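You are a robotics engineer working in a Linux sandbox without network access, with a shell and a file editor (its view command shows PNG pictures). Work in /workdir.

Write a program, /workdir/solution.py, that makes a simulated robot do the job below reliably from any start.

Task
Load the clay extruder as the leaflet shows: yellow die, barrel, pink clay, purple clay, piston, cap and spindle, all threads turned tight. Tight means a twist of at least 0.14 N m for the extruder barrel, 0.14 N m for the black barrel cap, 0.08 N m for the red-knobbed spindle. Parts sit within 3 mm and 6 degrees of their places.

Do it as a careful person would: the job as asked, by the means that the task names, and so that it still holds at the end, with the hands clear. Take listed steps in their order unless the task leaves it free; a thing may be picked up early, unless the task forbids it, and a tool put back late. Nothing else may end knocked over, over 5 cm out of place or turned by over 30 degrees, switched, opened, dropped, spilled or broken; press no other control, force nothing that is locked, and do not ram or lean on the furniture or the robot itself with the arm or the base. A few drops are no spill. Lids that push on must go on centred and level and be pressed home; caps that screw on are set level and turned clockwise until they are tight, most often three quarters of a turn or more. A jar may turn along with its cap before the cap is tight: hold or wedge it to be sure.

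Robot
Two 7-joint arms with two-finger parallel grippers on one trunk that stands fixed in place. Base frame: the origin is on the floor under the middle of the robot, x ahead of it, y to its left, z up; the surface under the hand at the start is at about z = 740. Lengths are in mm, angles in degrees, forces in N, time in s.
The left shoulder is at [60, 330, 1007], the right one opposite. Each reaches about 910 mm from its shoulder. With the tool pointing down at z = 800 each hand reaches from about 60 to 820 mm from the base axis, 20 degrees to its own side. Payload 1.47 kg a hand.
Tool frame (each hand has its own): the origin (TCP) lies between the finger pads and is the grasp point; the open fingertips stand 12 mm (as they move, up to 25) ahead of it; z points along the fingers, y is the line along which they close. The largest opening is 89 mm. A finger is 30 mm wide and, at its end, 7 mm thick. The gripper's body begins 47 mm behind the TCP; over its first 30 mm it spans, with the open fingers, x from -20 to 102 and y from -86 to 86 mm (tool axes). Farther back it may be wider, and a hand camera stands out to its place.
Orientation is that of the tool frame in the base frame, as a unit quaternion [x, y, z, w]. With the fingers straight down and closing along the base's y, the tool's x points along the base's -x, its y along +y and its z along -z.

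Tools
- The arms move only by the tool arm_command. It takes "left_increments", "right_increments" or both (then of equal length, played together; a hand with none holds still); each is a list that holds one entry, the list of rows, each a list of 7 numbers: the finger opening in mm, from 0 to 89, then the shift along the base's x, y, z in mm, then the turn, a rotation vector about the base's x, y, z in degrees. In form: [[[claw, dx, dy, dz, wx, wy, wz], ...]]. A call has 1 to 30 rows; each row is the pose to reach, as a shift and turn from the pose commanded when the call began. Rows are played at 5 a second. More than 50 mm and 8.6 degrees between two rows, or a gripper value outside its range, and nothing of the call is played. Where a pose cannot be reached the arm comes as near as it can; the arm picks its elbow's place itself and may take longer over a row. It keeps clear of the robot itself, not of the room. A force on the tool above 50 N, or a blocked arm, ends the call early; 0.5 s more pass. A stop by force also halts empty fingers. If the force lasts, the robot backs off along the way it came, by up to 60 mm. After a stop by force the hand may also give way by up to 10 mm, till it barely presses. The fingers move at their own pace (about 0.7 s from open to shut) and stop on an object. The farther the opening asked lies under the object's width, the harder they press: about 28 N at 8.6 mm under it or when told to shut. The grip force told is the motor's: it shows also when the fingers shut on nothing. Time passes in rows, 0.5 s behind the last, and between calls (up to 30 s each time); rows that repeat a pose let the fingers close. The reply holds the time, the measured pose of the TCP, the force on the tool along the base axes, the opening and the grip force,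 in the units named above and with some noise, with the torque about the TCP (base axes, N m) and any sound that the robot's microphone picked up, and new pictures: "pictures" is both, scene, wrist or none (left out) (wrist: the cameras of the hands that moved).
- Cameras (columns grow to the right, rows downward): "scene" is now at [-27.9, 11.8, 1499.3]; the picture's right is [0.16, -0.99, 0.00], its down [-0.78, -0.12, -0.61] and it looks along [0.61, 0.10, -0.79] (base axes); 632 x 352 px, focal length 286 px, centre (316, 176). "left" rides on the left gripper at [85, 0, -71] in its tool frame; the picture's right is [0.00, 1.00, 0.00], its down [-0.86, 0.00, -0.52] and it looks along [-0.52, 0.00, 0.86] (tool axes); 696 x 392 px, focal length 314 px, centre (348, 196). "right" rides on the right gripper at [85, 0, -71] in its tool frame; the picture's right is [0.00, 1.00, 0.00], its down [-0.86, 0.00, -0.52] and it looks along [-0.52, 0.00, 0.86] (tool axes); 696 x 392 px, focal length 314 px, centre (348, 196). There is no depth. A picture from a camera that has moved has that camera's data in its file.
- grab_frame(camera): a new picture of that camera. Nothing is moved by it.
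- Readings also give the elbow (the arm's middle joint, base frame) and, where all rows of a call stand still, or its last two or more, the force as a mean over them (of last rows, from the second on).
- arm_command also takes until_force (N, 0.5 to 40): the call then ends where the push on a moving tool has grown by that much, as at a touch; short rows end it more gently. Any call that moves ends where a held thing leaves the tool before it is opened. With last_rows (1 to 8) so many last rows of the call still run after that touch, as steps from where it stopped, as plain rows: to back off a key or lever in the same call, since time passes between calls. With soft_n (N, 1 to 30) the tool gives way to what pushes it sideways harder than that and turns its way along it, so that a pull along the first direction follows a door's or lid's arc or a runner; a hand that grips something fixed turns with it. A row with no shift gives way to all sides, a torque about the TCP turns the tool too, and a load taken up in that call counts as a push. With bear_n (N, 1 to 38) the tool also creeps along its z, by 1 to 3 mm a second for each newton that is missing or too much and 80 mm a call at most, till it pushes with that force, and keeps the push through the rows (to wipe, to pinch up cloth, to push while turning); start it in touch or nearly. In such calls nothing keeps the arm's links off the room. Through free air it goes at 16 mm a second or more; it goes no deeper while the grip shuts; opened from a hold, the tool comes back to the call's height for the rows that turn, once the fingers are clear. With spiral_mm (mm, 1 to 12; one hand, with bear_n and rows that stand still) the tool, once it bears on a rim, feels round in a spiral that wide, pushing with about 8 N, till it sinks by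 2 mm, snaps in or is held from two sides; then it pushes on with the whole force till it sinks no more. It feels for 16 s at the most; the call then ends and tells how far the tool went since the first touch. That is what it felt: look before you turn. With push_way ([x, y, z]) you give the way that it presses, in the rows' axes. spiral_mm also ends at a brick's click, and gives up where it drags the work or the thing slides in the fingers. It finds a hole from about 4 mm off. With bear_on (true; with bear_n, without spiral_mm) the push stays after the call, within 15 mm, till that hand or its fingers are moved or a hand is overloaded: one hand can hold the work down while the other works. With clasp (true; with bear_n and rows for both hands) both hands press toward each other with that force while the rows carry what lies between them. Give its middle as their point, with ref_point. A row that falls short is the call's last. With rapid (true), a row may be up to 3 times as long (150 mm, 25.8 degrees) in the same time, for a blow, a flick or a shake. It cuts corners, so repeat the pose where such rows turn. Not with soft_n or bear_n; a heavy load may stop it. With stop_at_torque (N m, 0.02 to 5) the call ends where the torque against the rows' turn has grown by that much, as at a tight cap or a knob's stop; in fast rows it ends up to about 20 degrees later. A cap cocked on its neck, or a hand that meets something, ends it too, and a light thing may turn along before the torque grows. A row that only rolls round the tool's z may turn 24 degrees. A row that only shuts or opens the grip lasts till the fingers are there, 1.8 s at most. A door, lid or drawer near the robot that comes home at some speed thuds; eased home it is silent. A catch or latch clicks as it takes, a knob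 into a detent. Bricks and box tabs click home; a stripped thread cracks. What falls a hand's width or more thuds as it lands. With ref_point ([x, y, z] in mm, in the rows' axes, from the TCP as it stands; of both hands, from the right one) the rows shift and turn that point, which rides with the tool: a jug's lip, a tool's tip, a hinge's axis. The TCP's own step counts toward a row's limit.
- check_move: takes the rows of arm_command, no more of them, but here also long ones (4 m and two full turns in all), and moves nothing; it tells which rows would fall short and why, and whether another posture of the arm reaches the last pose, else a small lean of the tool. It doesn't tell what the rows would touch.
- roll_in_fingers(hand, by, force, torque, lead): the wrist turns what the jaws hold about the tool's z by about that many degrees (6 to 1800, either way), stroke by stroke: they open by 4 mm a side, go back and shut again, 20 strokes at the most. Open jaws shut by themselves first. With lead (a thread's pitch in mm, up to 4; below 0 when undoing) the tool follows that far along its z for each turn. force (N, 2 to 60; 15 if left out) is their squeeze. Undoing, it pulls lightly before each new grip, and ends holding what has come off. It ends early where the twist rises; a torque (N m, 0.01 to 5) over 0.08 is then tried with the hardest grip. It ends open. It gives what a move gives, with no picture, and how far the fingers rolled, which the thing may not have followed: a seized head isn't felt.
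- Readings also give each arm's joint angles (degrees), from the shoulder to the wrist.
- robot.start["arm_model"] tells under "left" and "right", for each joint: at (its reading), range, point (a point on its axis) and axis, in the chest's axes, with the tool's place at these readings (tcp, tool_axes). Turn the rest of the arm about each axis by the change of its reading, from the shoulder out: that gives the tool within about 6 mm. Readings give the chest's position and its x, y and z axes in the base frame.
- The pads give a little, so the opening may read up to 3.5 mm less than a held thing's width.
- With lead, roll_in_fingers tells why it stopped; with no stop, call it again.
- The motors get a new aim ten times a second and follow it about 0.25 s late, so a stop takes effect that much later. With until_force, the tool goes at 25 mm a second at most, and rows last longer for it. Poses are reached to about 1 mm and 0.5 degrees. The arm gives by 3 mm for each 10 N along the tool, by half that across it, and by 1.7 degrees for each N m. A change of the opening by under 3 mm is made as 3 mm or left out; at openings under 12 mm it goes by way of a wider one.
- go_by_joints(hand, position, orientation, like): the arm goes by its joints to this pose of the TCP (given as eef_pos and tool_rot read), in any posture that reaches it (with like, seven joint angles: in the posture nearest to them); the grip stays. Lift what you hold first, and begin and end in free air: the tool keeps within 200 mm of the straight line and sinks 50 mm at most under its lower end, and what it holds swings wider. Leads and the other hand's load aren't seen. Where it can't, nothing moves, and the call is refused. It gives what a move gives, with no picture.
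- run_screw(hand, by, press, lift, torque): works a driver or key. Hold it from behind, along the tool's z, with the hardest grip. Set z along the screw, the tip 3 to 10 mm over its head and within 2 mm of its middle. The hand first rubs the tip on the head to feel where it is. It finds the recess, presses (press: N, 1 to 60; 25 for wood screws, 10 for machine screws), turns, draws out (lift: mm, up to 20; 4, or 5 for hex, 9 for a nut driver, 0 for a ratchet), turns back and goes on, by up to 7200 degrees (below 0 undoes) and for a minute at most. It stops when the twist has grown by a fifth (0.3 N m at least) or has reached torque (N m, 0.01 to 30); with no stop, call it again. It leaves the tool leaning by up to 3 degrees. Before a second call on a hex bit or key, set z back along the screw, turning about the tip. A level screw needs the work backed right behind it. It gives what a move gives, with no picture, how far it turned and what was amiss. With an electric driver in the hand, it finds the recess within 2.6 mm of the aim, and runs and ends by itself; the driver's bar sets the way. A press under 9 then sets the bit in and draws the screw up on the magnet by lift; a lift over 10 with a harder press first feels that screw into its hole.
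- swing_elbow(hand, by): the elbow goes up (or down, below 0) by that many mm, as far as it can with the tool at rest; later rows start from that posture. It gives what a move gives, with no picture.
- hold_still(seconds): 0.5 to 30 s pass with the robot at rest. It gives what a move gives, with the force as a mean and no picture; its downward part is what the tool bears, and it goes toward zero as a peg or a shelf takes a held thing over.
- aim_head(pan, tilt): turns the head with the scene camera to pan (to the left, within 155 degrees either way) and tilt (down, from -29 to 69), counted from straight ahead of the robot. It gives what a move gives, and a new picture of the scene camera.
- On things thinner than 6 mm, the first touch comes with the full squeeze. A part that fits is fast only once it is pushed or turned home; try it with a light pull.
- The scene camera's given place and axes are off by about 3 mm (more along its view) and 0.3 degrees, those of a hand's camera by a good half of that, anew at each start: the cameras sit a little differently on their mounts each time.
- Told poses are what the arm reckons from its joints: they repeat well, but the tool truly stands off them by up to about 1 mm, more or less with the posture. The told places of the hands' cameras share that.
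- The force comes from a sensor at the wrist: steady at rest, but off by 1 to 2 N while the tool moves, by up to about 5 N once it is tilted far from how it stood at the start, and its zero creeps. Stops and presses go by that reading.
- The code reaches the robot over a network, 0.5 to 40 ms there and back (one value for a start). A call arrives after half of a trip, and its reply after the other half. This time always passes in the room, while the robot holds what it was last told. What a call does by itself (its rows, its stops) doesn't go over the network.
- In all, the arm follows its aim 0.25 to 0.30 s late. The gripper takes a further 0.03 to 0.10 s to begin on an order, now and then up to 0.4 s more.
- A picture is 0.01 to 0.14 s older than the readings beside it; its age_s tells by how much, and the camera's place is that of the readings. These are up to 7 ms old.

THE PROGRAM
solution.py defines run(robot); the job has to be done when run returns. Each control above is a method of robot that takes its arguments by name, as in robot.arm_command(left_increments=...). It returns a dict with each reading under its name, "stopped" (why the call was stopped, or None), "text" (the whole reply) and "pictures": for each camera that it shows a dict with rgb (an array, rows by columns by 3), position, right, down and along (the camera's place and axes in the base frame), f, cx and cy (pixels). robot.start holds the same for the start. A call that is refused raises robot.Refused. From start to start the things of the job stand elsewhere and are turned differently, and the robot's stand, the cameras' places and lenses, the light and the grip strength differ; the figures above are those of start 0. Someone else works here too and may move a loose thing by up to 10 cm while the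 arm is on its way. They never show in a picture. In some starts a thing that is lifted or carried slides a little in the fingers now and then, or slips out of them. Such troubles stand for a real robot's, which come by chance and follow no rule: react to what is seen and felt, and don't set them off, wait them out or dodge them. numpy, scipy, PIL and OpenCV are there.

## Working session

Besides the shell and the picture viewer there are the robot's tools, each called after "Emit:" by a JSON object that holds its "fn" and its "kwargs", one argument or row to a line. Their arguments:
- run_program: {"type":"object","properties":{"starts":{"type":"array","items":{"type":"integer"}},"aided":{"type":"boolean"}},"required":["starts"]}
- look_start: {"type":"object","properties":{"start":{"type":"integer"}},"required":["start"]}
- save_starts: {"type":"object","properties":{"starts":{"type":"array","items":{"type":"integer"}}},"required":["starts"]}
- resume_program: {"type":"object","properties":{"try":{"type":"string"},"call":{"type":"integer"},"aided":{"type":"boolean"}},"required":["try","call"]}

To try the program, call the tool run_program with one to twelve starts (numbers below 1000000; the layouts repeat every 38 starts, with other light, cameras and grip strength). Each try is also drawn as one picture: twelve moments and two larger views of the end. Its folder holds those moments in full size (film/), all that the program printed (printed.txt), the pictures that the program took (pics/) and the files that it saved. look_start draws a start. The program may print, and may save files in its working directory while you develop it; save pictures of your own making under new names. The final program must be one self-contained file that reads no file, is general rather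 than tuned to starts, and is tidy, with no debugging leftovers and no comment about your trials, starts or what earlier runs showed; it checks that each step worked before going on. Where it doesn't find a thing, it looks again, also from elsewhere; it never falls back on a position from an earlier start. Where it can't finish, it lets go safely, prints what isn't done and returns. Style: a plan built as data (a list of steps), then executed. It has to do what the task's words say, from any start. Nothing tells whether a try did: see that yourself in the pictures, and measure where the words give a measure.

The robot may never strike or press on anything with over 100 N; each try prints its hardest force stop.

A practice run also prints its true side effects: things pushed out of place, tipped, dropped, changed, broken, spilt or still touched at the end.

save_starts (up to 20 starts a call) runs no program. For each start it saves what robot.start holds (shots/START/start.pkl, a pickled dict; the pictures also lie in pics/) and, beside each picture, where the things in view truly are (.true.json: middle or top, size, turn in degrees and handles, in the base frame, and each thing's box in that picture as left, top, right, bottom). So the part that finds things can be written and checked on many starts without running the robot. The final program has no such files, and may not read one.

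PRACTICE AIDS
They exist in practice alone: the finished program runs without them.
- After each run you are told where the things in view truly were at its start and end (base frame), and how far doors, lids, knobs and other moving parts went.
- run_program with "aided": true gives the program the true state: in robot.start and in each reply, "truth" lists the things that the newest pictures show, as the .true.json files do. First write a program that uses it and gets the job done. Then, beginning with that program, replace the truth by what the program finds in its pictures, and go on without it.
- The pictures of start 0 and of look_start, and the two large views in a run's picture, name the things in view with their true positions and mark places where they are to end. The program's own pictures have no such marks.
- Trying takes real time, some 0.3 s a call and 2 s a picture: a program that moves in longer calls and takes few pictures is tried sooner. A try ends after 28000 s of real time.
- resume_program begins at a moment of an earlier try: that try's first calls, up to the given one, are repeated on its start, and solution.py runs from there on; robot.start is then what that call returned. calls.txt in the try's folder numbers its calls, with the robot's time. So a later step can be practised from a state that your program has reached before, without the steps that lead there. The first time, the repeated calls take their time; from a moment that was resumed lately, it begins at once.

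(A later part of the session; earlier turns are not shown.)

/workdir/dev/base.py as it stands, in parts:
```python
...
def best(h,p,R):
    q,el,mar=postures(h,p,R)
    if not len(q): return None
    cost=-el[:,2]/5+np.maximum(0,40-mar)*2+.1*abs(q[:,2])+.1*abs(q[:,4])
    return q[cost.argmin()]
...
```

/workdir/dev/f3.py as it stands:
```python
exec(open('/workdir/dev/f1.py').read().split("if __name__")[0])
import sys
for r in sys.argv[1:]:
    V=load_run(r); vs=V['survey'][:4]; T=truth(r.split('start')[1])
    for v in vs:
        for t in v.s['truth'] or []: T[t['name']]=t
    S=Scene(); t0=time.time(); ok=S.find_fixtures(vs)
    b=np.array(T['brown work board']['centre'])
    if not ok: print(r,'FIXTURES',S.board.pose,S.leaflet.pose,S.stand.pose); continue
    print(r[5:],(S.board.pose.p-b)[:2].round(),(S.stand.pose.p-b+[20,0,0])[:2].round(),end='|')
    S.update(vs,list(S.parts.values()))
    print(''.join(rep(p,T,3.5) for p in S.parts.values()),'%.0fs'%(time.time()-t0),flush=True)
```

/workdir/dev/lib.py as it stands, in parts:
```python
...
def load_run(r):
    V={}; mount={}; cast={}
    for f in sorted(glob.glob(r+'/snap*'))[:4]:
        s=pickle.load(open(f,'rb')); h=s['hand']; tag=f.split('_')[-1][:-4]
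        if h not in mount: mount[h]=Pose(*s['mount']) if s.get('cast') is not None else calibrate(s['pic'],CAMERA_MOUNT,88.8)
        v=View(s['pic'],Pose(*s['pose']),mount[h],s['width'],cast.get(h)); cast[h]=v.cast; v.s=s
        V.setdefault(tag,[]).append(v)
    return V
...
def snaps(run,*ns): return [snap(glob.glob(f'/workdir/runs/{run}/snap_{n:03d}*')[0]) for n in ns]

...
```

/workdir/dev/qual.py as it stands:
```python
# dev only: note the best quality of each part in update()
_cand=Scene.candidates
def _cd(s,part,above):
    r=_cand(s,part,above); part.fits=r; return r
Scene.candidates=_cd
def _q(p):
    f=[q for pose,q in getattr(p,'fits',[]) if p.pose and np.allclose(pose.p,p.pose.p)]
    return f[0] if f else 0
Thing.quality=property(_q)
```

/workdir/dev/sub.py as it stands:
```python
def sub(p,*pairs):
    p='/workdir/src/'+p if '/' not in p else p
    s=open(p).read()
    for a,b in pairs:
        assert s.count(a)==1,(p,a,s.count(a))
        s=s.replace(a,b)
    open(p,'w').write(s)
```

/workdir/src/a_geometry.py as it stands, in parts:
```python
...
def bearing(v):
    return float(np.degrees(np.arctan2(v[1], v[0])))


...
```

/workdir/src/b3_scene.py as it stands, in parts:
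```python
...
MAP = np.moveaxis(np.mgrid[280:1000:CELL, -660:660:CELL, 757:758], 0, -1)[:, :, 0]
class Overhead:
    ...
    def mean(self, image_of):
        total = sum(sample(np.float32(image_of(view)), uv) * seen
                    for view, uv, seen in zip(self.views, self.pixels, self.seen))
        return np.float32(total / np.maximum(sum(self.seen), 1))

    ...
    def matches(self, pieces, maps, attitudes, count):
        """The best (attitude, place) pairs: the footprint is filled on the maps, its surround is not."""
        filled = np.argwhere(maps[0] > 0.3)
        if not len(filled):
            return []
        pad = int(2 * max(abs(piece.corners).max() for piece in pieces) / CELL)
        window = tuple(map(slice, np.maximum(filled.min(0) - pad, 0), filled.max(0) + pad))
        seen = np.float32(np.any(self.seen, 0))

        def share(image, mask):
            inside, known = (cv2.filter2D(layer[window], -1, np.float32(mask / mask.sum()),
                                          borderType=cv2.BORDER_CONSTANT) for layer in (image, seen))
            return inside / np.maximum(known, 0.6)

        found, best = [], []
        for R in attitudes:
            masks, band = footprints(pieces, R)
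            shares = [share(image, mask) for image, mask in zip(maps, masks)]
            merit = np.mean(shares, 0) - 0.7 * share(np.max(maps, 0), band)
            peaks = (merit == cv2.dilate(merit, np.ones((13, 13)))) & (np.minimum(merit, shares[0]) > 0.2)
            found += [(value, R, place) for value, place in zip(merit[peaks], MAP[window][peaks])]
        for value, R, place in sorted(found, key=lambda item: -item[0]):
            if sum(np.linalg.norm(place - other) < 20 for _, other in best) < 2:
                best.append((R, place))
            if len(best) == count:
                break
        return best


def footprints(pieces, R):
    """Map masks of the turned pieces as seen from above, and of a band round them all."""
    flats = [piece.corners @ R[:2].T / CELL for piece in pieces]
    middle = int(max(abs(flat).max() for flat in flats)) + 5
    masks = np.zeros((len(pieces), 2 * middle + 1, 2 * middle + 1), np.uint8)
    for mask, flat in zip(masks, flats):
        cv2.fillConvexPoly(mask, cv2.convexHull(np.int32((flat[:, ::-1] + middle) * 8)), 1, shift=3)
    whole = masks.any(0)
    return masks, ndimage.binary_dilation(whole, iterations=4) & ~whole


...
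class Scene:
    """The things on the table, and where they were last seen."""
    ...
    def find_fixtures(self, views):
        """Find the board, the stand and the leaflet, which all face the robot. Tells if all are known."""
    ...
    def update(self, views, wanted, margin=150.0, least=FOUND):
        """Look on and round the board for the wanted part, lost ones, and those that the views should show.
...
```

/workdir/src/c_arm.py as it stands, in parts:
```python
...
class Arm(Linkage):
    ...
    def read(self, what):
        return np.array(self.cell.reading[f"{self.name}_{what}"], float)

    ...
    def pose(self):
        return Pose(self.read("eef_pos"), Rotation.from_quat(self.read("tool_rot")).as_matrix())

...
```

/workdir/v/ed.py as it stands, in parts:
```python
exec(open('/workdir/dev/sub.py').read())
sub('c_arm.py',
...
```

View /workdir/v/a.png

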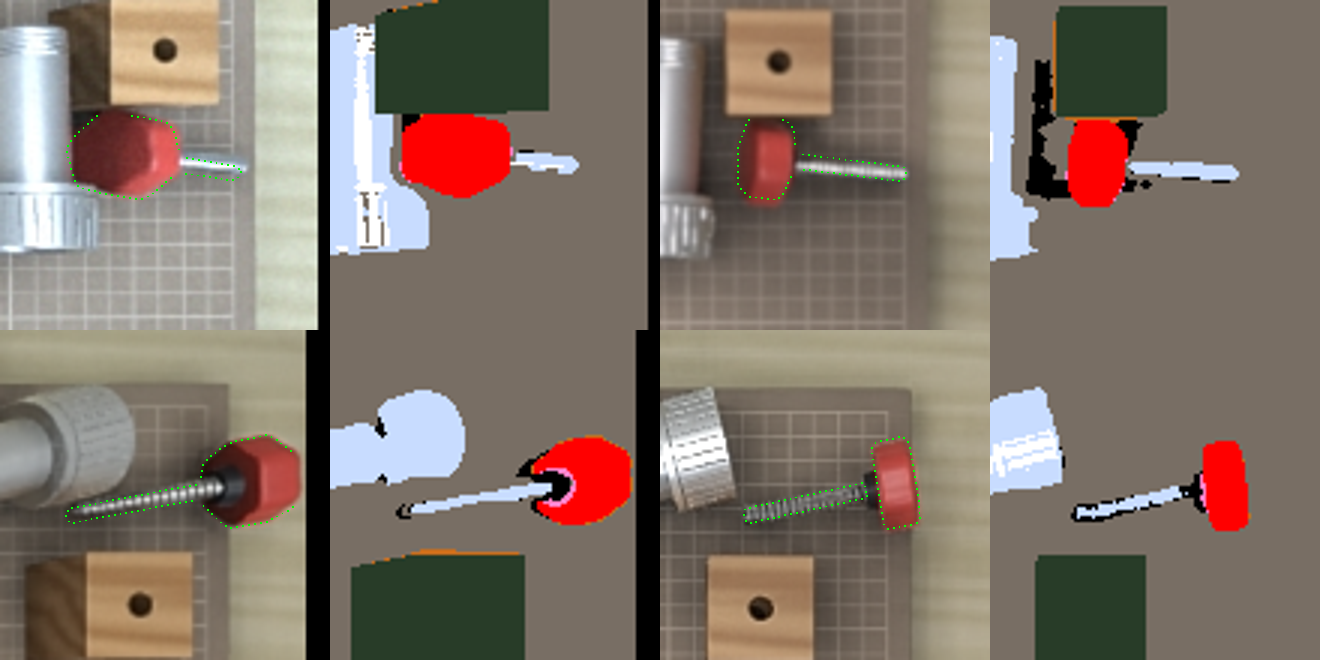

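```bash
cd /workdir && cat > dev/t1.py <<'E'
exec(open('/workdir/dev/lib.py').read())
for r in('033_start124','033_start138'):
  for mode in(0,1):
    vs=load_run('runs/'+r)['survey'] if mode==0 else snaps(r,0,1,2,3)
    S=Scene(); S.find_fixtures(vs); p=S.parts['spindle']; S.update(vs,p)
    print(r,mode,[('%.2f'%q,pose.p.round().tolist(),round(bearing(pose.z))) for pose,q in p.fits],p.pose and p.pose.p)
E
python dev/t1.py
```

```text
033_start124 0 [('0.20', [671.0, 243.0, 761.0], -28), ('0.23', [719.0, 229.0, 761.0], -177), ('0.21', [671.0, 244.0, 761.0], -29), ('0.22', [716.0, 217.0, 761.0], 139), ('0.07', [771.0, 291.0, 774.0], 84), ('0.14', [719.0, 369.0, 774.0], 107), ('0.06', [347.0, 444.0, 774.0], -125), ('0.21', [694.0, 241.0, 783.0], 35)] None
033_start124 1 [('0.61', [611.0, -207.0, 761.0], 83), ('0.23', [720.0, 231.0, 761.0], -174), ('0.61', [611.0, -207.0, 761.0], 85), ('0.20', [671.0, 244.0, 761.0], -29), ('0.07', [771.0, 293.0, 774.0], 1), ('0.14', [719.0, 369.0, 774.0], 54), ('0.06', [345.0, 453.0, 774.0], 145), ('0.23', [700.0, 235.0, 783.0], -36)] [ 610.79 -207.19  760.77]
033_start138 0 [('0.26', [717.0, 225.0, 761.0], 175), ('0.22', [667.0, 234.0, 761.0], -17), ('0.21', [670.0, 243.0, 761.0], -33), ('0.22', [714.0, 213.0, 761.0], 144), ('0.25', [698.0, 232.0, 783.0], 135), ('0.37', [709.0, -256.0, 783.0], 11), ('0.08', [334.0, -56.0, 774.0], 147), ('0.09', [364.0, -188.0, 774.0], 157)] None
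033_start138 1 [('0.82', [695.0, -213.0, 761.0], -80), ('0.22', [667.0, 235.0, 761.0], -19), ('0.28', [718.0, 225.0, 761.0], 176), ('0.25', [714.0, 214.0, 761.0], 142), ('0.44', [701.0, -253.0, 783.0], 57), ('0.26', [697.0, 230.0, 783.0], -76), ('0.09', [365.0, -178.0, 774.0], 169), ('0.09', [322.0, -39.0, 774.0], 175)] [ 695.08 -212.96  760.62]
```

```bash
cd /workdir && python - <<'E'
exec(open('dev/sub.py').read())
sub('b3_scene.py',
('''            masks, band = footprints(pieces, R)
            shares = [share(image, mask) for image, mask in zip(maps, masks)]
            merit = np.mean(shares, 0) - 0.7 * share(np.max(maps, 0), band)
            peaks = (merit == cv2.dilate(merit, np.ones((13, 13)))) & (np.minimum(merit, shares[0]) > 0.2)
            found += [(value, R, place) for value, place in zip(merit[peaks], MAP[window][peaks])]
        for value, R, place in sorted(found, key=lambda item: -item[0]):
            if sum(np.linalg.norm(place - other) < 20 for _, other in best) < 2:
                best.append((R, place))
''','''            merits = [share(image, mask) - 0.7 * share(image, band)
                      for image, (mask, band) in zip(maps, footprints(pieces, R))]
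            merit = np.mean(merits, 0)
            peaks = (merit == cv2.dilate(merit, np.ones((13, 13)))) & (np.minimum(merit, merits[0]) > 0.2)
            found += [(value, R, place) for value, place in zip(merit[peaks], MAP[window][peaks])]
        key = pieces[0].corners.mean(0)
        for value, R, place in sorted(found, key=lambda item: -item[0]):
            if sum(np.linalg.norm(place + R @ key - spot - axes @ key) < 20 for axes, spot in best) < 2:
                best.append((R, place))
'''),
('''    """Map masks of the turned pieces as seen from above, and of a band round them all."""''',
 '''    """For each of the turned pieces, map masks of it as seen from above and of the free band round it."""'''),
('''    whole = masks.any(0)
    return masks, ndimage.binary_dilation(whole, iterations=4) & ~whole
''','''    free = ~masks.any(0)
    return [(mask, ndimage.binary_dilation(mask, iterations=4) & free) for mask in masks]
'''),
('''np.float32(mask / mask.sum())''','''np.float32(mask / max(mask.sum(), 1))'''))
E
(python dev/f3.py runs/027_* runs/034_* > v/o1.txt 2>&1 &); python dev/f3.py runs/032_* runs/033_* > v/o2.txt 2>&1; sleep 30; cat v/o1.txt v/o2.txt | sed 's/ pin.* spi / spi /; s/ gre.*//' | awk '{printf "%s;  ", $0; if(NR%2==0) print ""}'; cat v/o1.txt v/o2.txt | grep -c LOST
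```

```text
027_start38 [-0. -1.] [ 0. -1.]| yel 0.78 bar 0.66 spi 0.61(!e3.8 t0);  027_start39 [-1. -1.] [-0. -0.]| yel 0.83 bar 0.73 spi 0.70;  
027_start40 [-2.  1.] [0. 1.]| yel 0.59 bar 0.49 spi 0.54;  027_start41 [-0.  0.] [-0.  1.]| yel 0.88 bar 0.81 spi 0.80;  
027_start42 [-0. -0.] [-0. -0.]| yel 0.86 bar 0.84 spi 0.81;  027_start43 [-1.  0.] [0. 0.]| yel 0.77 bar 0.49 spi 0.80;  
027_start44 [ 0. -1.] [ 0. -0.]| yel 0.92 bar 0.63 spi 0.65;  027_start45 [-1.  1.] [-1.  0.]| yel 0.62 bar 0.70 spi 0.79;  
027_start46 [-0.  1.] [0. 0.]| yel 0.75(!e3.7 t6) bar 0.64 spi 0.74;  027_start47 [-0.  0.] [ 0. -0.]| yel 0.73 bar 0.70 spi 0.75;  
027_start48 [ 0. -0.] [-0. -0.]| yel 0.87 bar 0.77 spi 0.81;  027_start49 [ 1. -0.] [0. 1.]| yel 0.73 bar 0.69(!e4.6 t3) spi 0.80;  
034_start153 [-0.  0.] [-0.  1.]| yel 0.80 bar 0.68 spi 0.66;  034_start154 [1. 0.] [1. 1.]| yel 0.85 bar 0.74 spi 0.62;  
034_start155 [ 0. -1.] [ 0. -0.]| yel 0.87 bar 0.65 spi 0.75;  034_start158 [ 0. -1.] [1. 0.]| yel 0.80 bar 0.56 spi 0.67;  
034_start160 [ 1. -0.] [ 1. -0.]| yel 0.80 bar 0.56 spi 0.74;  034_start164 [-0.  0.] [-0.  0.]| yel 0.90 bar 0.80 spi 0.77;  
034_start165 [-0. -1.] [ 0. -1.]| yel 0.77 bar 0.67 spi 0.76;  034_start168 [-2.  0.] [-1.  1.]| yel 0.69 bar 0.74 spi 0.89;  
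034_start173 [-0.  0.] [-0.  0.]| yel 0.86 bar 0.73 spi 0.78;  034_start174 [-0.  0.] [-0.  0.]| yel 0.73 bar 0.79 spi 0.76;  
032_start102 [-1. -1.] [ 0. -1.]| yel 0.79 bar 0.66 spi 0.68(!e3.6 t4);  032_start76 [-1.  0.] [-1.  0.]| yel 0.78 bar 0.77 spi 0.70;  
032_start80 [ 1. -3.] [ 1. -2.]| yel 0.80 bar 0.81 spi 0.53(!e5.0 t3);  032_start81 [ 0. -0.] [1. 1.]| yel 0.72(!e3.6 t1) bar 0.54 spi 0.78;  
032_start83 [1. 1.] [1. 1.]| yel 0.71 bar 0.69 spi 0.77;  032_start86 [-1. -1.] [-1. -1.]| yel 0.84 bar 0.59 spi 0.70;  
032_start94 [0. 0.] [-0.  0.]| yel 0.89 bar 0.71 spi 0.73;  032_start95 [-1. -1.] [-0. -1.]| yel 0.86 bar 0.76 spi 0.83;  
033_start119 [-1. -0.] [-1.  1.]| yel 0.83 bar 0.45 spi 0.73;  033_start121 [-0. -0.] [-0.  1.]| yel 0.85 bar 0.69 spi 0.77;  
033_start123 [-0.  1.] [-0.  1.]| yel 0.86 bar 0.72 spi 0.77;  033_start124 [ 1. -2.] [ 1. -2.]| yel 0.81 bar 0.57(!e3.6 t2) spi 0.60;  
033_start125 [-1. -1.] [-1. -0.]| yel 0.76 bar 0.57 spi 0.82;  033_start128 [1. 2.] [1. 2.]| yel 0.81 bar 0.75 spi 0.72;  
033_start129 [0. 0.] [0. 0.]| yel 0.77 bar 0.72 spi 0.83;  033_start131 [0. 1.] [0. 1.]| yel 0.77 bar 0.72 spi 0.72;  
033_start134 [-0.  1.] [-0.  1.]| yel 0.92 bar 0.81 spi 0.80;  033_start138 [-1. -2.] [ 1. -1.]| yel 0.61(!e2.7 t50) bar 0.49(!e3.9 t0) spi 0.49(!e4.2 t5);  
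033_start139 [ 0. -0.] [0. 1.]| yel 0.65 bar 0.63 spi 0.80;  033_start147 [-0. -1.] [ 1. -1.]| yel 0.63 bar 0.58 spi 0.72;  
0
```

```bash
cd /workdir && wc -l src/*.py && ./mkd && wc -l solution.py
```

```text
  104 src/a_geometry.py
  127 src/b1_models.py
  209 src/b2_vision.py
  260 src/b3_scene.py
  374 src/c_arm.py
  153 src/d_plan.py
  334 src/e_job.py
 1561 total
1668 solution.py
1668 solution.py
```

```bash
cd /workdir && cat src/a_geometry.py src/b1_models.py src/b2_vision.py
```

```text
import copy
import functools
import itertools
from typing import NamedTuple

import cv2
import numpy as np
from scipy import ndimage
from scipy.optimize import least_squares, linear_sum_assignment
from scipy.spatial.transform import Rotation

X, Y, Z = np.eye(3)


class Failed(Exception):
    """A step, or one attempt at it, did not work."""


class Refusal(Failed):
    """The robot would not carry out a call."""


# ------------------------------------------------------------------ geometry

def unit(v):
    return np.asarray(v, float) / np.maximum(np.linalg.norm(v, axis=-1, keepdims=True), 1e-9)


def turn(axis, degrees):
    return Rotation.from_rotvec(np.asarray(axis, float) * degrees, degrees=True).as_matrix()


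def angle(a, b):
    return float(np.degrees(np.arccos(np.clip(unit(a) @ unit(b), -1, 1))))


def bearing(v):
    return float(np.degrees(np.arctan2(v[1], v[0])))


def heading(degrees):
    return turn(Z, degrees) @ X


def upright_frame(axis, across=None):
    """Axes with that z; their y is level, or else as near as can be to the direction across."""
    y = np.cross(Z, heading(bearing(axis))) if across is None else across
    x = unit(np.cross(y, axis))
    return np.c_[x, np.cross(unit(axis), x), unit(axis)]


def swing(a, b):
    """The shortest rotation that takes direction a to direction b."""
    return Rotation.align_vectors([b], [a])[0].as_matrix()


def cheapest(options):
    """The options whose first entry, their cost, is finite, cheapest first."""
    return sorted((option for option in options if np.isfinite(option[0])), key=lambda option: option[0])


class Pose:
    """A rigid frame. The operator @ chains frames or maps points."""

    def __init__(self, p=(0, 0, 0), R=np.eye(3)):
        self.p, self.R = np.array(p, float), np.array(R, float)
        self.x, self.y, self.z = self.R.T

    def __matmul__(self, other):
        if isinstance(other, Pose):
            return Pose(self @ other.p, self.R @ other.R)
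        return np.asarray(other, float) @ self.R.T + self.p

    def inv(self):
        return Pose(-self.R.T @ self.p, self.R.T)

    def shifted(self, by):
        return Pose(self.p + by, self.R)

    def turned(self, R, about=None):
        about = self.p if about is None else np.asarray(about)
        return Pose(about + R @ (self.p - about), R @ self.R)

    def nudged(self, d):
        """Shifted by d[:3] and turned by the rotation vector d[3:], in its own axes."""
        return self @ Pose(d[:3], turn(d[3:], 1))

    def flipped(self):
        return self @ Pose(R=turn(X, 180))

    def moved(self, way):
        """Shifted by way[:3] and turned by the rotation vector way[3:], in base axes."""
        return Pose(self.p + way[:3], turn(way[3:], 1) @ self.R)

    def way_to(self, other):
        """Shift and rotation vector, in base axes, from this frame to the other."""
        spin = Rotation.from_matrix(other.R @ self.R.T).as_rotvec(degrees=True)
        return np.r_[other.p - self.p, spin]


def tool_axes(camera_side, pitch=0.0):
    """Fingers down and the camera toward that bearing, then pitched up toward it."""
    return turn(Z, camera_side) @ turn(Y, -pitch) @ turn(X, 180)


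# -------------------------------------------------------------------- shapes

def outside(excess):
    """Signed distance to a solid, from how far a point lies beyond each pair of its faces."""
    beyond = np.sqrt(sum(np.maximum(e, 0) ** 2 for e in excess))
    return beyond + np.minimum(np.maximum.reduce(excess), 0)


class Drum:
    """A round piece about the z axis, with eased rims and perhaps six flats."""

    def __init__(self, colours, radius, low, high, ease=0.7, flats=0.0):
        self.colours, self.radius, self.low, self.high = colours.split(), radius, low, high
        a = np.radians(np.arange(0, 360, 10))
        r = radius - flats * np.sin(3 * a) ** 2
        self.corners = np.vstack([
            np.c_[(r - inset) * np.cos(a), (r - inset) * np.sin(a), np.full(len(a), z)]
            for inset, z in ((ease, low), (0, low + ease), (0, high - ease), (ease, high))])

    def distance(self, p):
        return outside([np.hypot(p[..., 0], p[..., 1]) - self.radius,
                        np.maximum(p[..., 2] - self.high, self.low - p[..., 2])])

    def raised(self, by):
        other = copy.copy(self)
        other.low, other.high, other.corners = self.low + by, self.high + by, self.corners + by * Z
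        return other

    def skin(self, spacing):
        rims = self.corners.reshape(4, -1, 3)
        return np.vstack([
            *np.linspace(rims[1], rims[2], int((self.high - self.low) / spacing) + 2),
            *[rim * [k, k, 1] for rim in rims[::3] for k in np.arange(1, 0, -spacing / self.radius)]])


class Box:
    """A block between two opposite corners, perhaps with eased edges."""

    def __init__(self, colours, one, other, ease=0.0):
        self.colours = colours.split()
        self.low, self.high = np.sort(np.array([one, other], float), 0)
        self.corners = np.stack(np.meshgrid(*zip(self.low, self.high)), -1).reshape(-1, 3)
        if ease:
            inward = ease * np.sign(self.corners.mean(0) - self.corners)
            self.corners = np.vstack([self.corners + inward * (1 - axis) for axis in (X, Y, Z)])

    def distance(self, p):
        return outside([np.maximum(p[..., k] - self.high[k], self.low[k] - p[..., k]) for k in range(3)])

    def skin(self, spacing):
        ticks = [np.linspace(a, b, int(np.ceil((b - a) / spacing)) + 1)
                 for a, b in zip(self.low, self.high)]
        p = np.stack(np.meshgrid(*ticks), -1).reshape(-1, 3)
        return p[self.distance(p) > -1e-6]


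class Thing:
    """A known shape. Its pieces are looked for in pictures; its bulk is only kept clear of.

    rests are the tilts of its z axis at which it lies on a flat top; berth is a margin all round it.
    """

    def __init__(self, name, pieces, bulk=(), rests=(0,), pose=None, berth=0.0):
        self.name, self.pieces, self.bulk, self.solids = name, pieces, bulk, [*pieces, *bulk]
        self.rests, self.pose, self.berth = rests, pose, berth
        self.ends_alike = len(pieces) == 1
        self.corners = np.vstack([solid.corners for solid in self.solids])
        self.size = np.linalg.norm(self.corners, axis=1).max() + berth

    def skin(self):
        return np.vstack([solid.skin(3.0) for solid in self.solids])

    def distance(self, points):
        local = self.pose.inv() @ points
        return np.minimum.reduce([solid.distance(local) for solid in self.solids]) - self.berth

    def seen_at(self, pose):
        """Note a new pose, or None. Where the outline does not tell the ends apart, they keep their sense."""
        turned = pose and self.pose and self.ends_alike and pose.z @ self.pose.z < 0
        self.pose = pose.flipped() if turned else pose

    def resting(self, place, R):
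        """Its pose with these axes when its lowest point is at the height of the place."""
        return Pose(place - Z * (self.corners @ R[2]).min(), R)


def clearance(points, things, limit=60.0):
    """How far each point is from the nearest of the things, up to a limit."""
    gap = np.full(points.shape[:-1], limit)
    for thing in things:
        near = np.linalg.norm(points - thing.pose.p, axis=-1) < thing.size + limit
        gap[near] = np.minimum(gap[near], thing.distance(points[near]))
    return gap


def hidden(points, eye, things):
    """Which points have one of the things between them and the eye."""
    sight = points[:, None] + unit(eye - points)[:, None] * np.geomspace(2, 180, 24)[:, None]
    return (clearance(sight, things, 2.0) < 1.0).any(1)


def fingertip(opening):
    """How far the fingertips stand ahead of the TCP; the fingers swing on links."""
    return np.sqrt(55.0 ** 2 - (opening / 2 - 9) ** 2) - 30.0


def finger_boxes(opening):
    tip, y = fingertip(opening), opening / 2
    return [Box("", (-x, side * (y + inner), tip - back), (x, side * (y + outer), tip - front))
            for side in (1, -1) for x, inner, outer, front, back in (
                (15.5, 0, 7.7, 0, 20), (15.5, 0, 14, 20, 38), (18, 1, 28, 38, 56), (18, 8, 42, 56, 85))]


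PALM = [Box("", *corners) for corners in (
    [(-24, -56, -80), (24, 56, -47)], [(-14, -80, -100), (14, 80, -55)],
    [(-40, -58, -150), (40, 58, -80)], [(-62, -22, -122), (-38, 22, -76)],
    [(70, -13, -86), (102, 13, -50)], [(35, -6, -95), (75, 6, -70)],
    [(-45, -45, -290), (45, 45, -150)])]


@functools.cache
def hand_points(opening):
    """Points all over the gripper, its camera and the wrist, in the tool frame."""
    boxes = [*finger_boxes(opening), *PALM]
    return np.vstack([box.skin(np.clip(-box.high[2] / 4 + 8, 5.2, 30)) for box in boxes])

# -------------------------------------------------------------------- vision

# Log red/green and log blue/green of each material, counted from those of the work top.
HUES = {
    "top": [(0.02, 0.02), (-0.04, -0.03), (0.05, -0.05), (-0.06, -0.12), (0.08, 0.04)],
    "steel": [(-0.08, 0.11), (-0.11, 0.16)],
    "blue": [(-0.25, 0.19), (-0.4, 0.25)],
    "yellow": [(0.08, -0.6), (0.1, -1.0), (-0.08, -0.42), (0.22, -0.85)],
    "pink": [(0.13, 0.25), (0.28, 0.26), (0.42, 0.28)],
    "purple": [(0.08, 0.44), (0.2, 0.55)],
    "red": [(0.55, 0.04), (0.9, 0.0)],
    "green": [(-0.5, -0.2), (-0.8, -0.3)],
    "wood": [(0.16, -0.19), (0.27, -0.3)],
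}
UNSURE = ["black", "glare", "paper", "hand"]
LABELS = [*HUES, *UNSURE]


def log_colours(rgb):
    """Log brightness, log red/green and log blue/green."""
    log = np.log(cv2.GaussianBlur(rgb.astype(np.float32), (0, 0), 0.9) + 4)
    return np.dstack([log.mean(2), log[..., 0] - log[..., 1], log[..., 2] - log[..., 1]])


def sample(image, uv, method=cv2.INTER_LINEAR):
    uv = uv.astype(np.float32)
    return cv2.remap(image, uv[..., 0], uv[..., 1], method, borderMode=cv2.BORDER_REPLICATE)


class View:
    """A picture of a hand camera, with the camera's pose and a material label for each pixel."""

    def __init__(self, picture, tool, mount, opening, cast=None):
        self.rgb = picture["rgb"].astype(np.float32)
        self.tool, self.camera = tool, tool @ mount
        self.f, self.centre = picture["f"], np.array([picture["cx"], picture["cy"]]) - 0.5
        self.size = np.array(self.rgb.shape[1::-1])
        self.hand = self.own_fingers(opening)
        self.screens = []
        colours = log_colours(self.rgb)
        typical = np.median(colours[~self.hand], 0)
        self.cast = typical[1:] if cast is None else cast
        self.bright = colours[..., 0] - typical[0]
        self.hue = colours[..., 1:] - self.cast
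        gaps = [np.min([((self.hue - np.float32(h)) ** 2).sum(2) for h in hues], 0)
                for hues in HUES.values()]
        self.labels = np.argmin(gaps, 0).astype(np.uint8)
        grey = self.has("top", "steel")
        self.labels[self.has("steel") & (self.bright < -0.4) | grey & (self.bright < -0.9)] = (
            LABELS.index("black"))
        self.labels[grey & (self.rgb[..., :2].min(2) > 236)] = LABELS.index("glare")
        self.labels[self.hand] = LABELS.index("hand")

    def has(self, *colours):
        return np.isin(self.labels, [LABELS.index(colour) for colour in colours])

    def likeness(self, piece):
        """1 where a pixel has the piece's colour, and a half where glare or white paper leaves that open."""
        maybe = ["glare", "paper"] if "steel" in piece.colours else ["glare"]
        table = [1.0 if name in piece.colours else 0.5 * (name in maybe) for name in LABELS]
        return np.float32(table)[self.labels]

    def brownness(self):
        """From 0 on the pale yellow table to 1 on the brown board."""
        return np.clip(self.hue.sum(2) / 0.25 + 0.5, 0, 1)

    def project(self, points):
        q = self.camera.inv() @ points
        return q[..., :2] / np.maximum(q[..., 2:], 5) * self.f + self.centre

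    def at_height(self, uv, z):
        ray = np.insert((np.asarray(uv) - self.centre) / self.f, 2, 1, -1) @ self.camera.R.T
        return self.camera.p + ray * (z - self.camera.p[2]) / np.minimum(ray[..., 2:], -0.05)

    def shows(self, points):
        uv = self.project(points)
        within = ((uv > 3) & (uv < self.size - 4)).all(-1)
        pixel = np.clip(uv, 0, self.size - 1).astype(int)
        return within & ~self.hand[pixel[..., 1], pixel[..., 0]]

    def cover(self, *clouds):
        """Mask of what the convex hulls of these point sets cover."""
        mask = np.zeros(self.rgb.shape[:2], np.uint8)
        for cloud in clouds:
            uv = np.clip(self.project(cloud), -2000, 2000)
            cv2.fillConvexPoly(mask, cv2.convexHull(np.int32(uv * 8)), 1, shift=3)
        return mask > 0

    def own_fingers(self, opening):
        tip, y = fingertip(opening), opening / 2
        boxes = [Box("", (-17, y - 0.3, tip - 60), (17, y + 10, tip)),
                 Box("", (-18, y + 1, tip - 70), (19, y + 30, tip - 34))]
        return self.cover(*[self.tool @ (box.corners * [1, side, 1])
                            for box in boxes for side in (1, -1)])

    def outline(self, pieces, pose):
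        """Points on the visible outline of a shape: places, picture normals, and the piece of each."""
        clouds = [pose @ piece.corners for piece in pieces]
        if not any(self.shows(cloud).any() for cloud in clouds) and len(clouds[0]) > 8:
            return
        flats = [self.project(cloud).astype(np.float32) for cloud in clouds]
        hulls = [cv2.convexHull(flat, returnPoints=False)[:, 0] for flat in flats]
        sides = [np.roll(flat[hull], -1, 0) - flat[hull] for flat, hull in zip(flats, hulls)]
        normals = [unit(side[:, ::-1] * [1, -1]) for side in sides]
        for k, piece in enumerate(pieces):
            hull = np.r_[hulls[k], hulls[k][0]]
            run = np.r_[0, np.cumsum(np.linalg.norm(sides[k], axis=1))]
            at = np.arange(0, run[-1], max(2.0, run[-1] / 160))
            points = np.transpose([np.interp(at, run, c) for c in clouds[k][hull].T])
            normal = normals[k][np.searchsorted(run, at, "right") - 1]
            free, uv = self.shows(points), self.project(points)
            if self.screens:
                free &= ~hidden(points, self.camera.p, self.screens)
            for j in set(range(len(pieces))) - {k}:
                free &= ((uv[:, None] - flats[j][hulls[j]]) * normals[j]).sum(2).max(1) > 1.5
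            if free.any():
                yield points[free], normal[free], piece

    def edges(self, points, normals, colours, reach):
        """For outline points: how many pixels off the true edge is along the normal, and how clear."""
        t = np.arange(-reach - 3, reach + 3.1, 0.5)
        uv = self.project(points)[:, None] + normals[:, None] * t[:, None]
        along = normals[:, None, ::-1] * [0.8, -0.8]
        line = sum(sample(self.rgb, uv + k * along) for k in (-1, 0, 1))
        line = line @ np.transpose([[0.33, 0.33, 0.33], [1.5, -1.5, 0], [0, -1.5, 1.5]])
        line /= line[..., 0].mean(1)[:, None, None] + 30
        step = np.linalg.norm(ndimage.gaussian_filter1d(line, 2.2, 1, order=1, mode="nearest"), axis=2)
        clarity = step / (step + 0.04)
        labels = sample(self.labels, uv, cv2.INTER_NEAREST)
        merit = clarity - 0.3 * (t / (reach + 1)) ** 2
        if colours:
            vote = np.array([1.0 if name in colours else 0.0 if name in UNSURE else -1.0 for name in LABELS])
            merit = merit + np.cumsum(vote[labels], 1) * 0.06
        peak = (step >= np.roll(step, 1, 1)) & (step >= np.roll(step, -1, 1))
        merit = np.where(abs(t) > reach, -9, merit + 0.15 * peak)
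        rows, k = np.arange(len(points)), merit.argmax(1)
        a, b, c = (step[rows, k + j] for j in (-1, 0, 1))
        fine = np.clip((a - c) / np.minimum(2 * (a - 2 * b + c), -1e-9), -0.5, 0.5)
        clear = labels[rows, k] != LABELS.index("hand")
        return t[k] + 0.5 * fine, clarity[rows, k] * clear * np.where(peak[rows, k], 1, 0.5)

    def slopes(self, points, normals, centre):
        """Pixels that outline points move along their normals per mm and per degree about a centre."""
        q = self.camera.inv() @ points
        push = np.c_[normals, -(normals * q[:, :2]).sum(1) / q[:, 2]] * self.f / q[:, 2:]
        push = push @ self.camera.R.T
        return np.c_[push, np.radians(np.cross(points - centre, push))]


def fit(pieces, pose, views, freedom, axes=np.eye(3), reaches=(8, 6, 4, 3, 2, 2)):
    """Fit a shape's outline to the pictures. Returns its pose and a quality from 0 to 1.

    freedom is how far it may stray: mm along and degrees about each of the axes.
    """
    frame = np.kron(np.eye(2), axes)
    stiffness = frame / np.maximum(freedom, 1e-3) ** 2 @ frame.T
    anchor, quality = pose, 0.0
    for reach in reaches:
        found = [(view.slopes(points, normals, pose.p), *view.edges(points, normals, piece.colours, reach))
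                 for view in views for points, normals, piece in view.outline(pieces, pose)]
        if not found:
            return pose, 0.0
        slope, off, clarity = map(np.concatenate, zip(*found))
        step = np.zeros(6)
        for scale in (reach, reach / 2, reach / 3):
            weight = clarity / (1 + ((off - slope @ step) / scale) ** 2) ** 2
            step = np.linalg.solve(slope.T * weight @ slope + stiffness,
                                   slope.T * weight @ off + stiffness @ pose.way_to(anchor))
        pose = pose.moved(step)
        hits = np.minimum(clarity / 0.5, 1) * np.exp(-(off - slope @ step) ** 2 / 1.5)
        quality = hits.sum() / max(len(hits), 30)
    return pose, float(quality)


def finger_edges(opening):
    """Points on the outline of the open fingers in the tool frame, and which way is out."""
    y = opening / 2
    lines = [((15, y + 2.5, 10.23), (15, y + 5.5, 10.23), (0, 0, 1)),
             ((11, y + 0.56, 11.28), (-11, y + 0.56, 11.17), (0, -1, 0)),
             ((-15.67, y + 0.56, 7), (-15.67, y + 0.56, -17), (0, -1, 0)),
             ((15, y + 7.64, 9), (15, y + 7.64, -2), (0, 1, 0))]
    for side in (1, -1):
        for a, b, out in np.array(lines) * [1, side, 1]:
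            yield np.linspace(a, b, 8), out


def calibrate(picture, mount, opening):
    """The camera's true place on the hand, from where the open fingers appear."""
    view = View(picture, Pose(), mount, opening)
    grey, nudge = view.rgb.mean(2), np.zeros(6)
    for reach, ceiling in ((13, 110), (6, 255), (3, 255), (3, 255)):
        seen, t = [], np.arange(-reach, reach + 0.1, 0.1)
        for points, out in finger_edges(opening):
            uv = view.project(points)
            normal = unit((uv[-1] - uv[0])[::-1] * [1, -1])
            normal *= np.sign(normal @ (view.project(points[0] + out) - uv[0]))
            line = sample(np.minimum(grey, ceiling), uv[:, None] + np.outer(t, normal))
            off = t[ndimage.gaussian_filter1d(line, 7, 1, order=1, mode="nearest").argmax(1)]
            seen.append((points, normal, uv @ normal + off))

        def misfit(d):
            view.camera = mount.nudged(d)
            gaps = [view.project(points) @ normal - edge for points, normal, edge in seen]
            return np.r_[np.ravel(gaps) / 0.3, d / [1.3, 1.3, 2, 0.12, 0.12, 0.12]]

        nudge = least_squares(misfit, nudge, loss="soft_l1").x
    return mount.nudged(nudge)
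```

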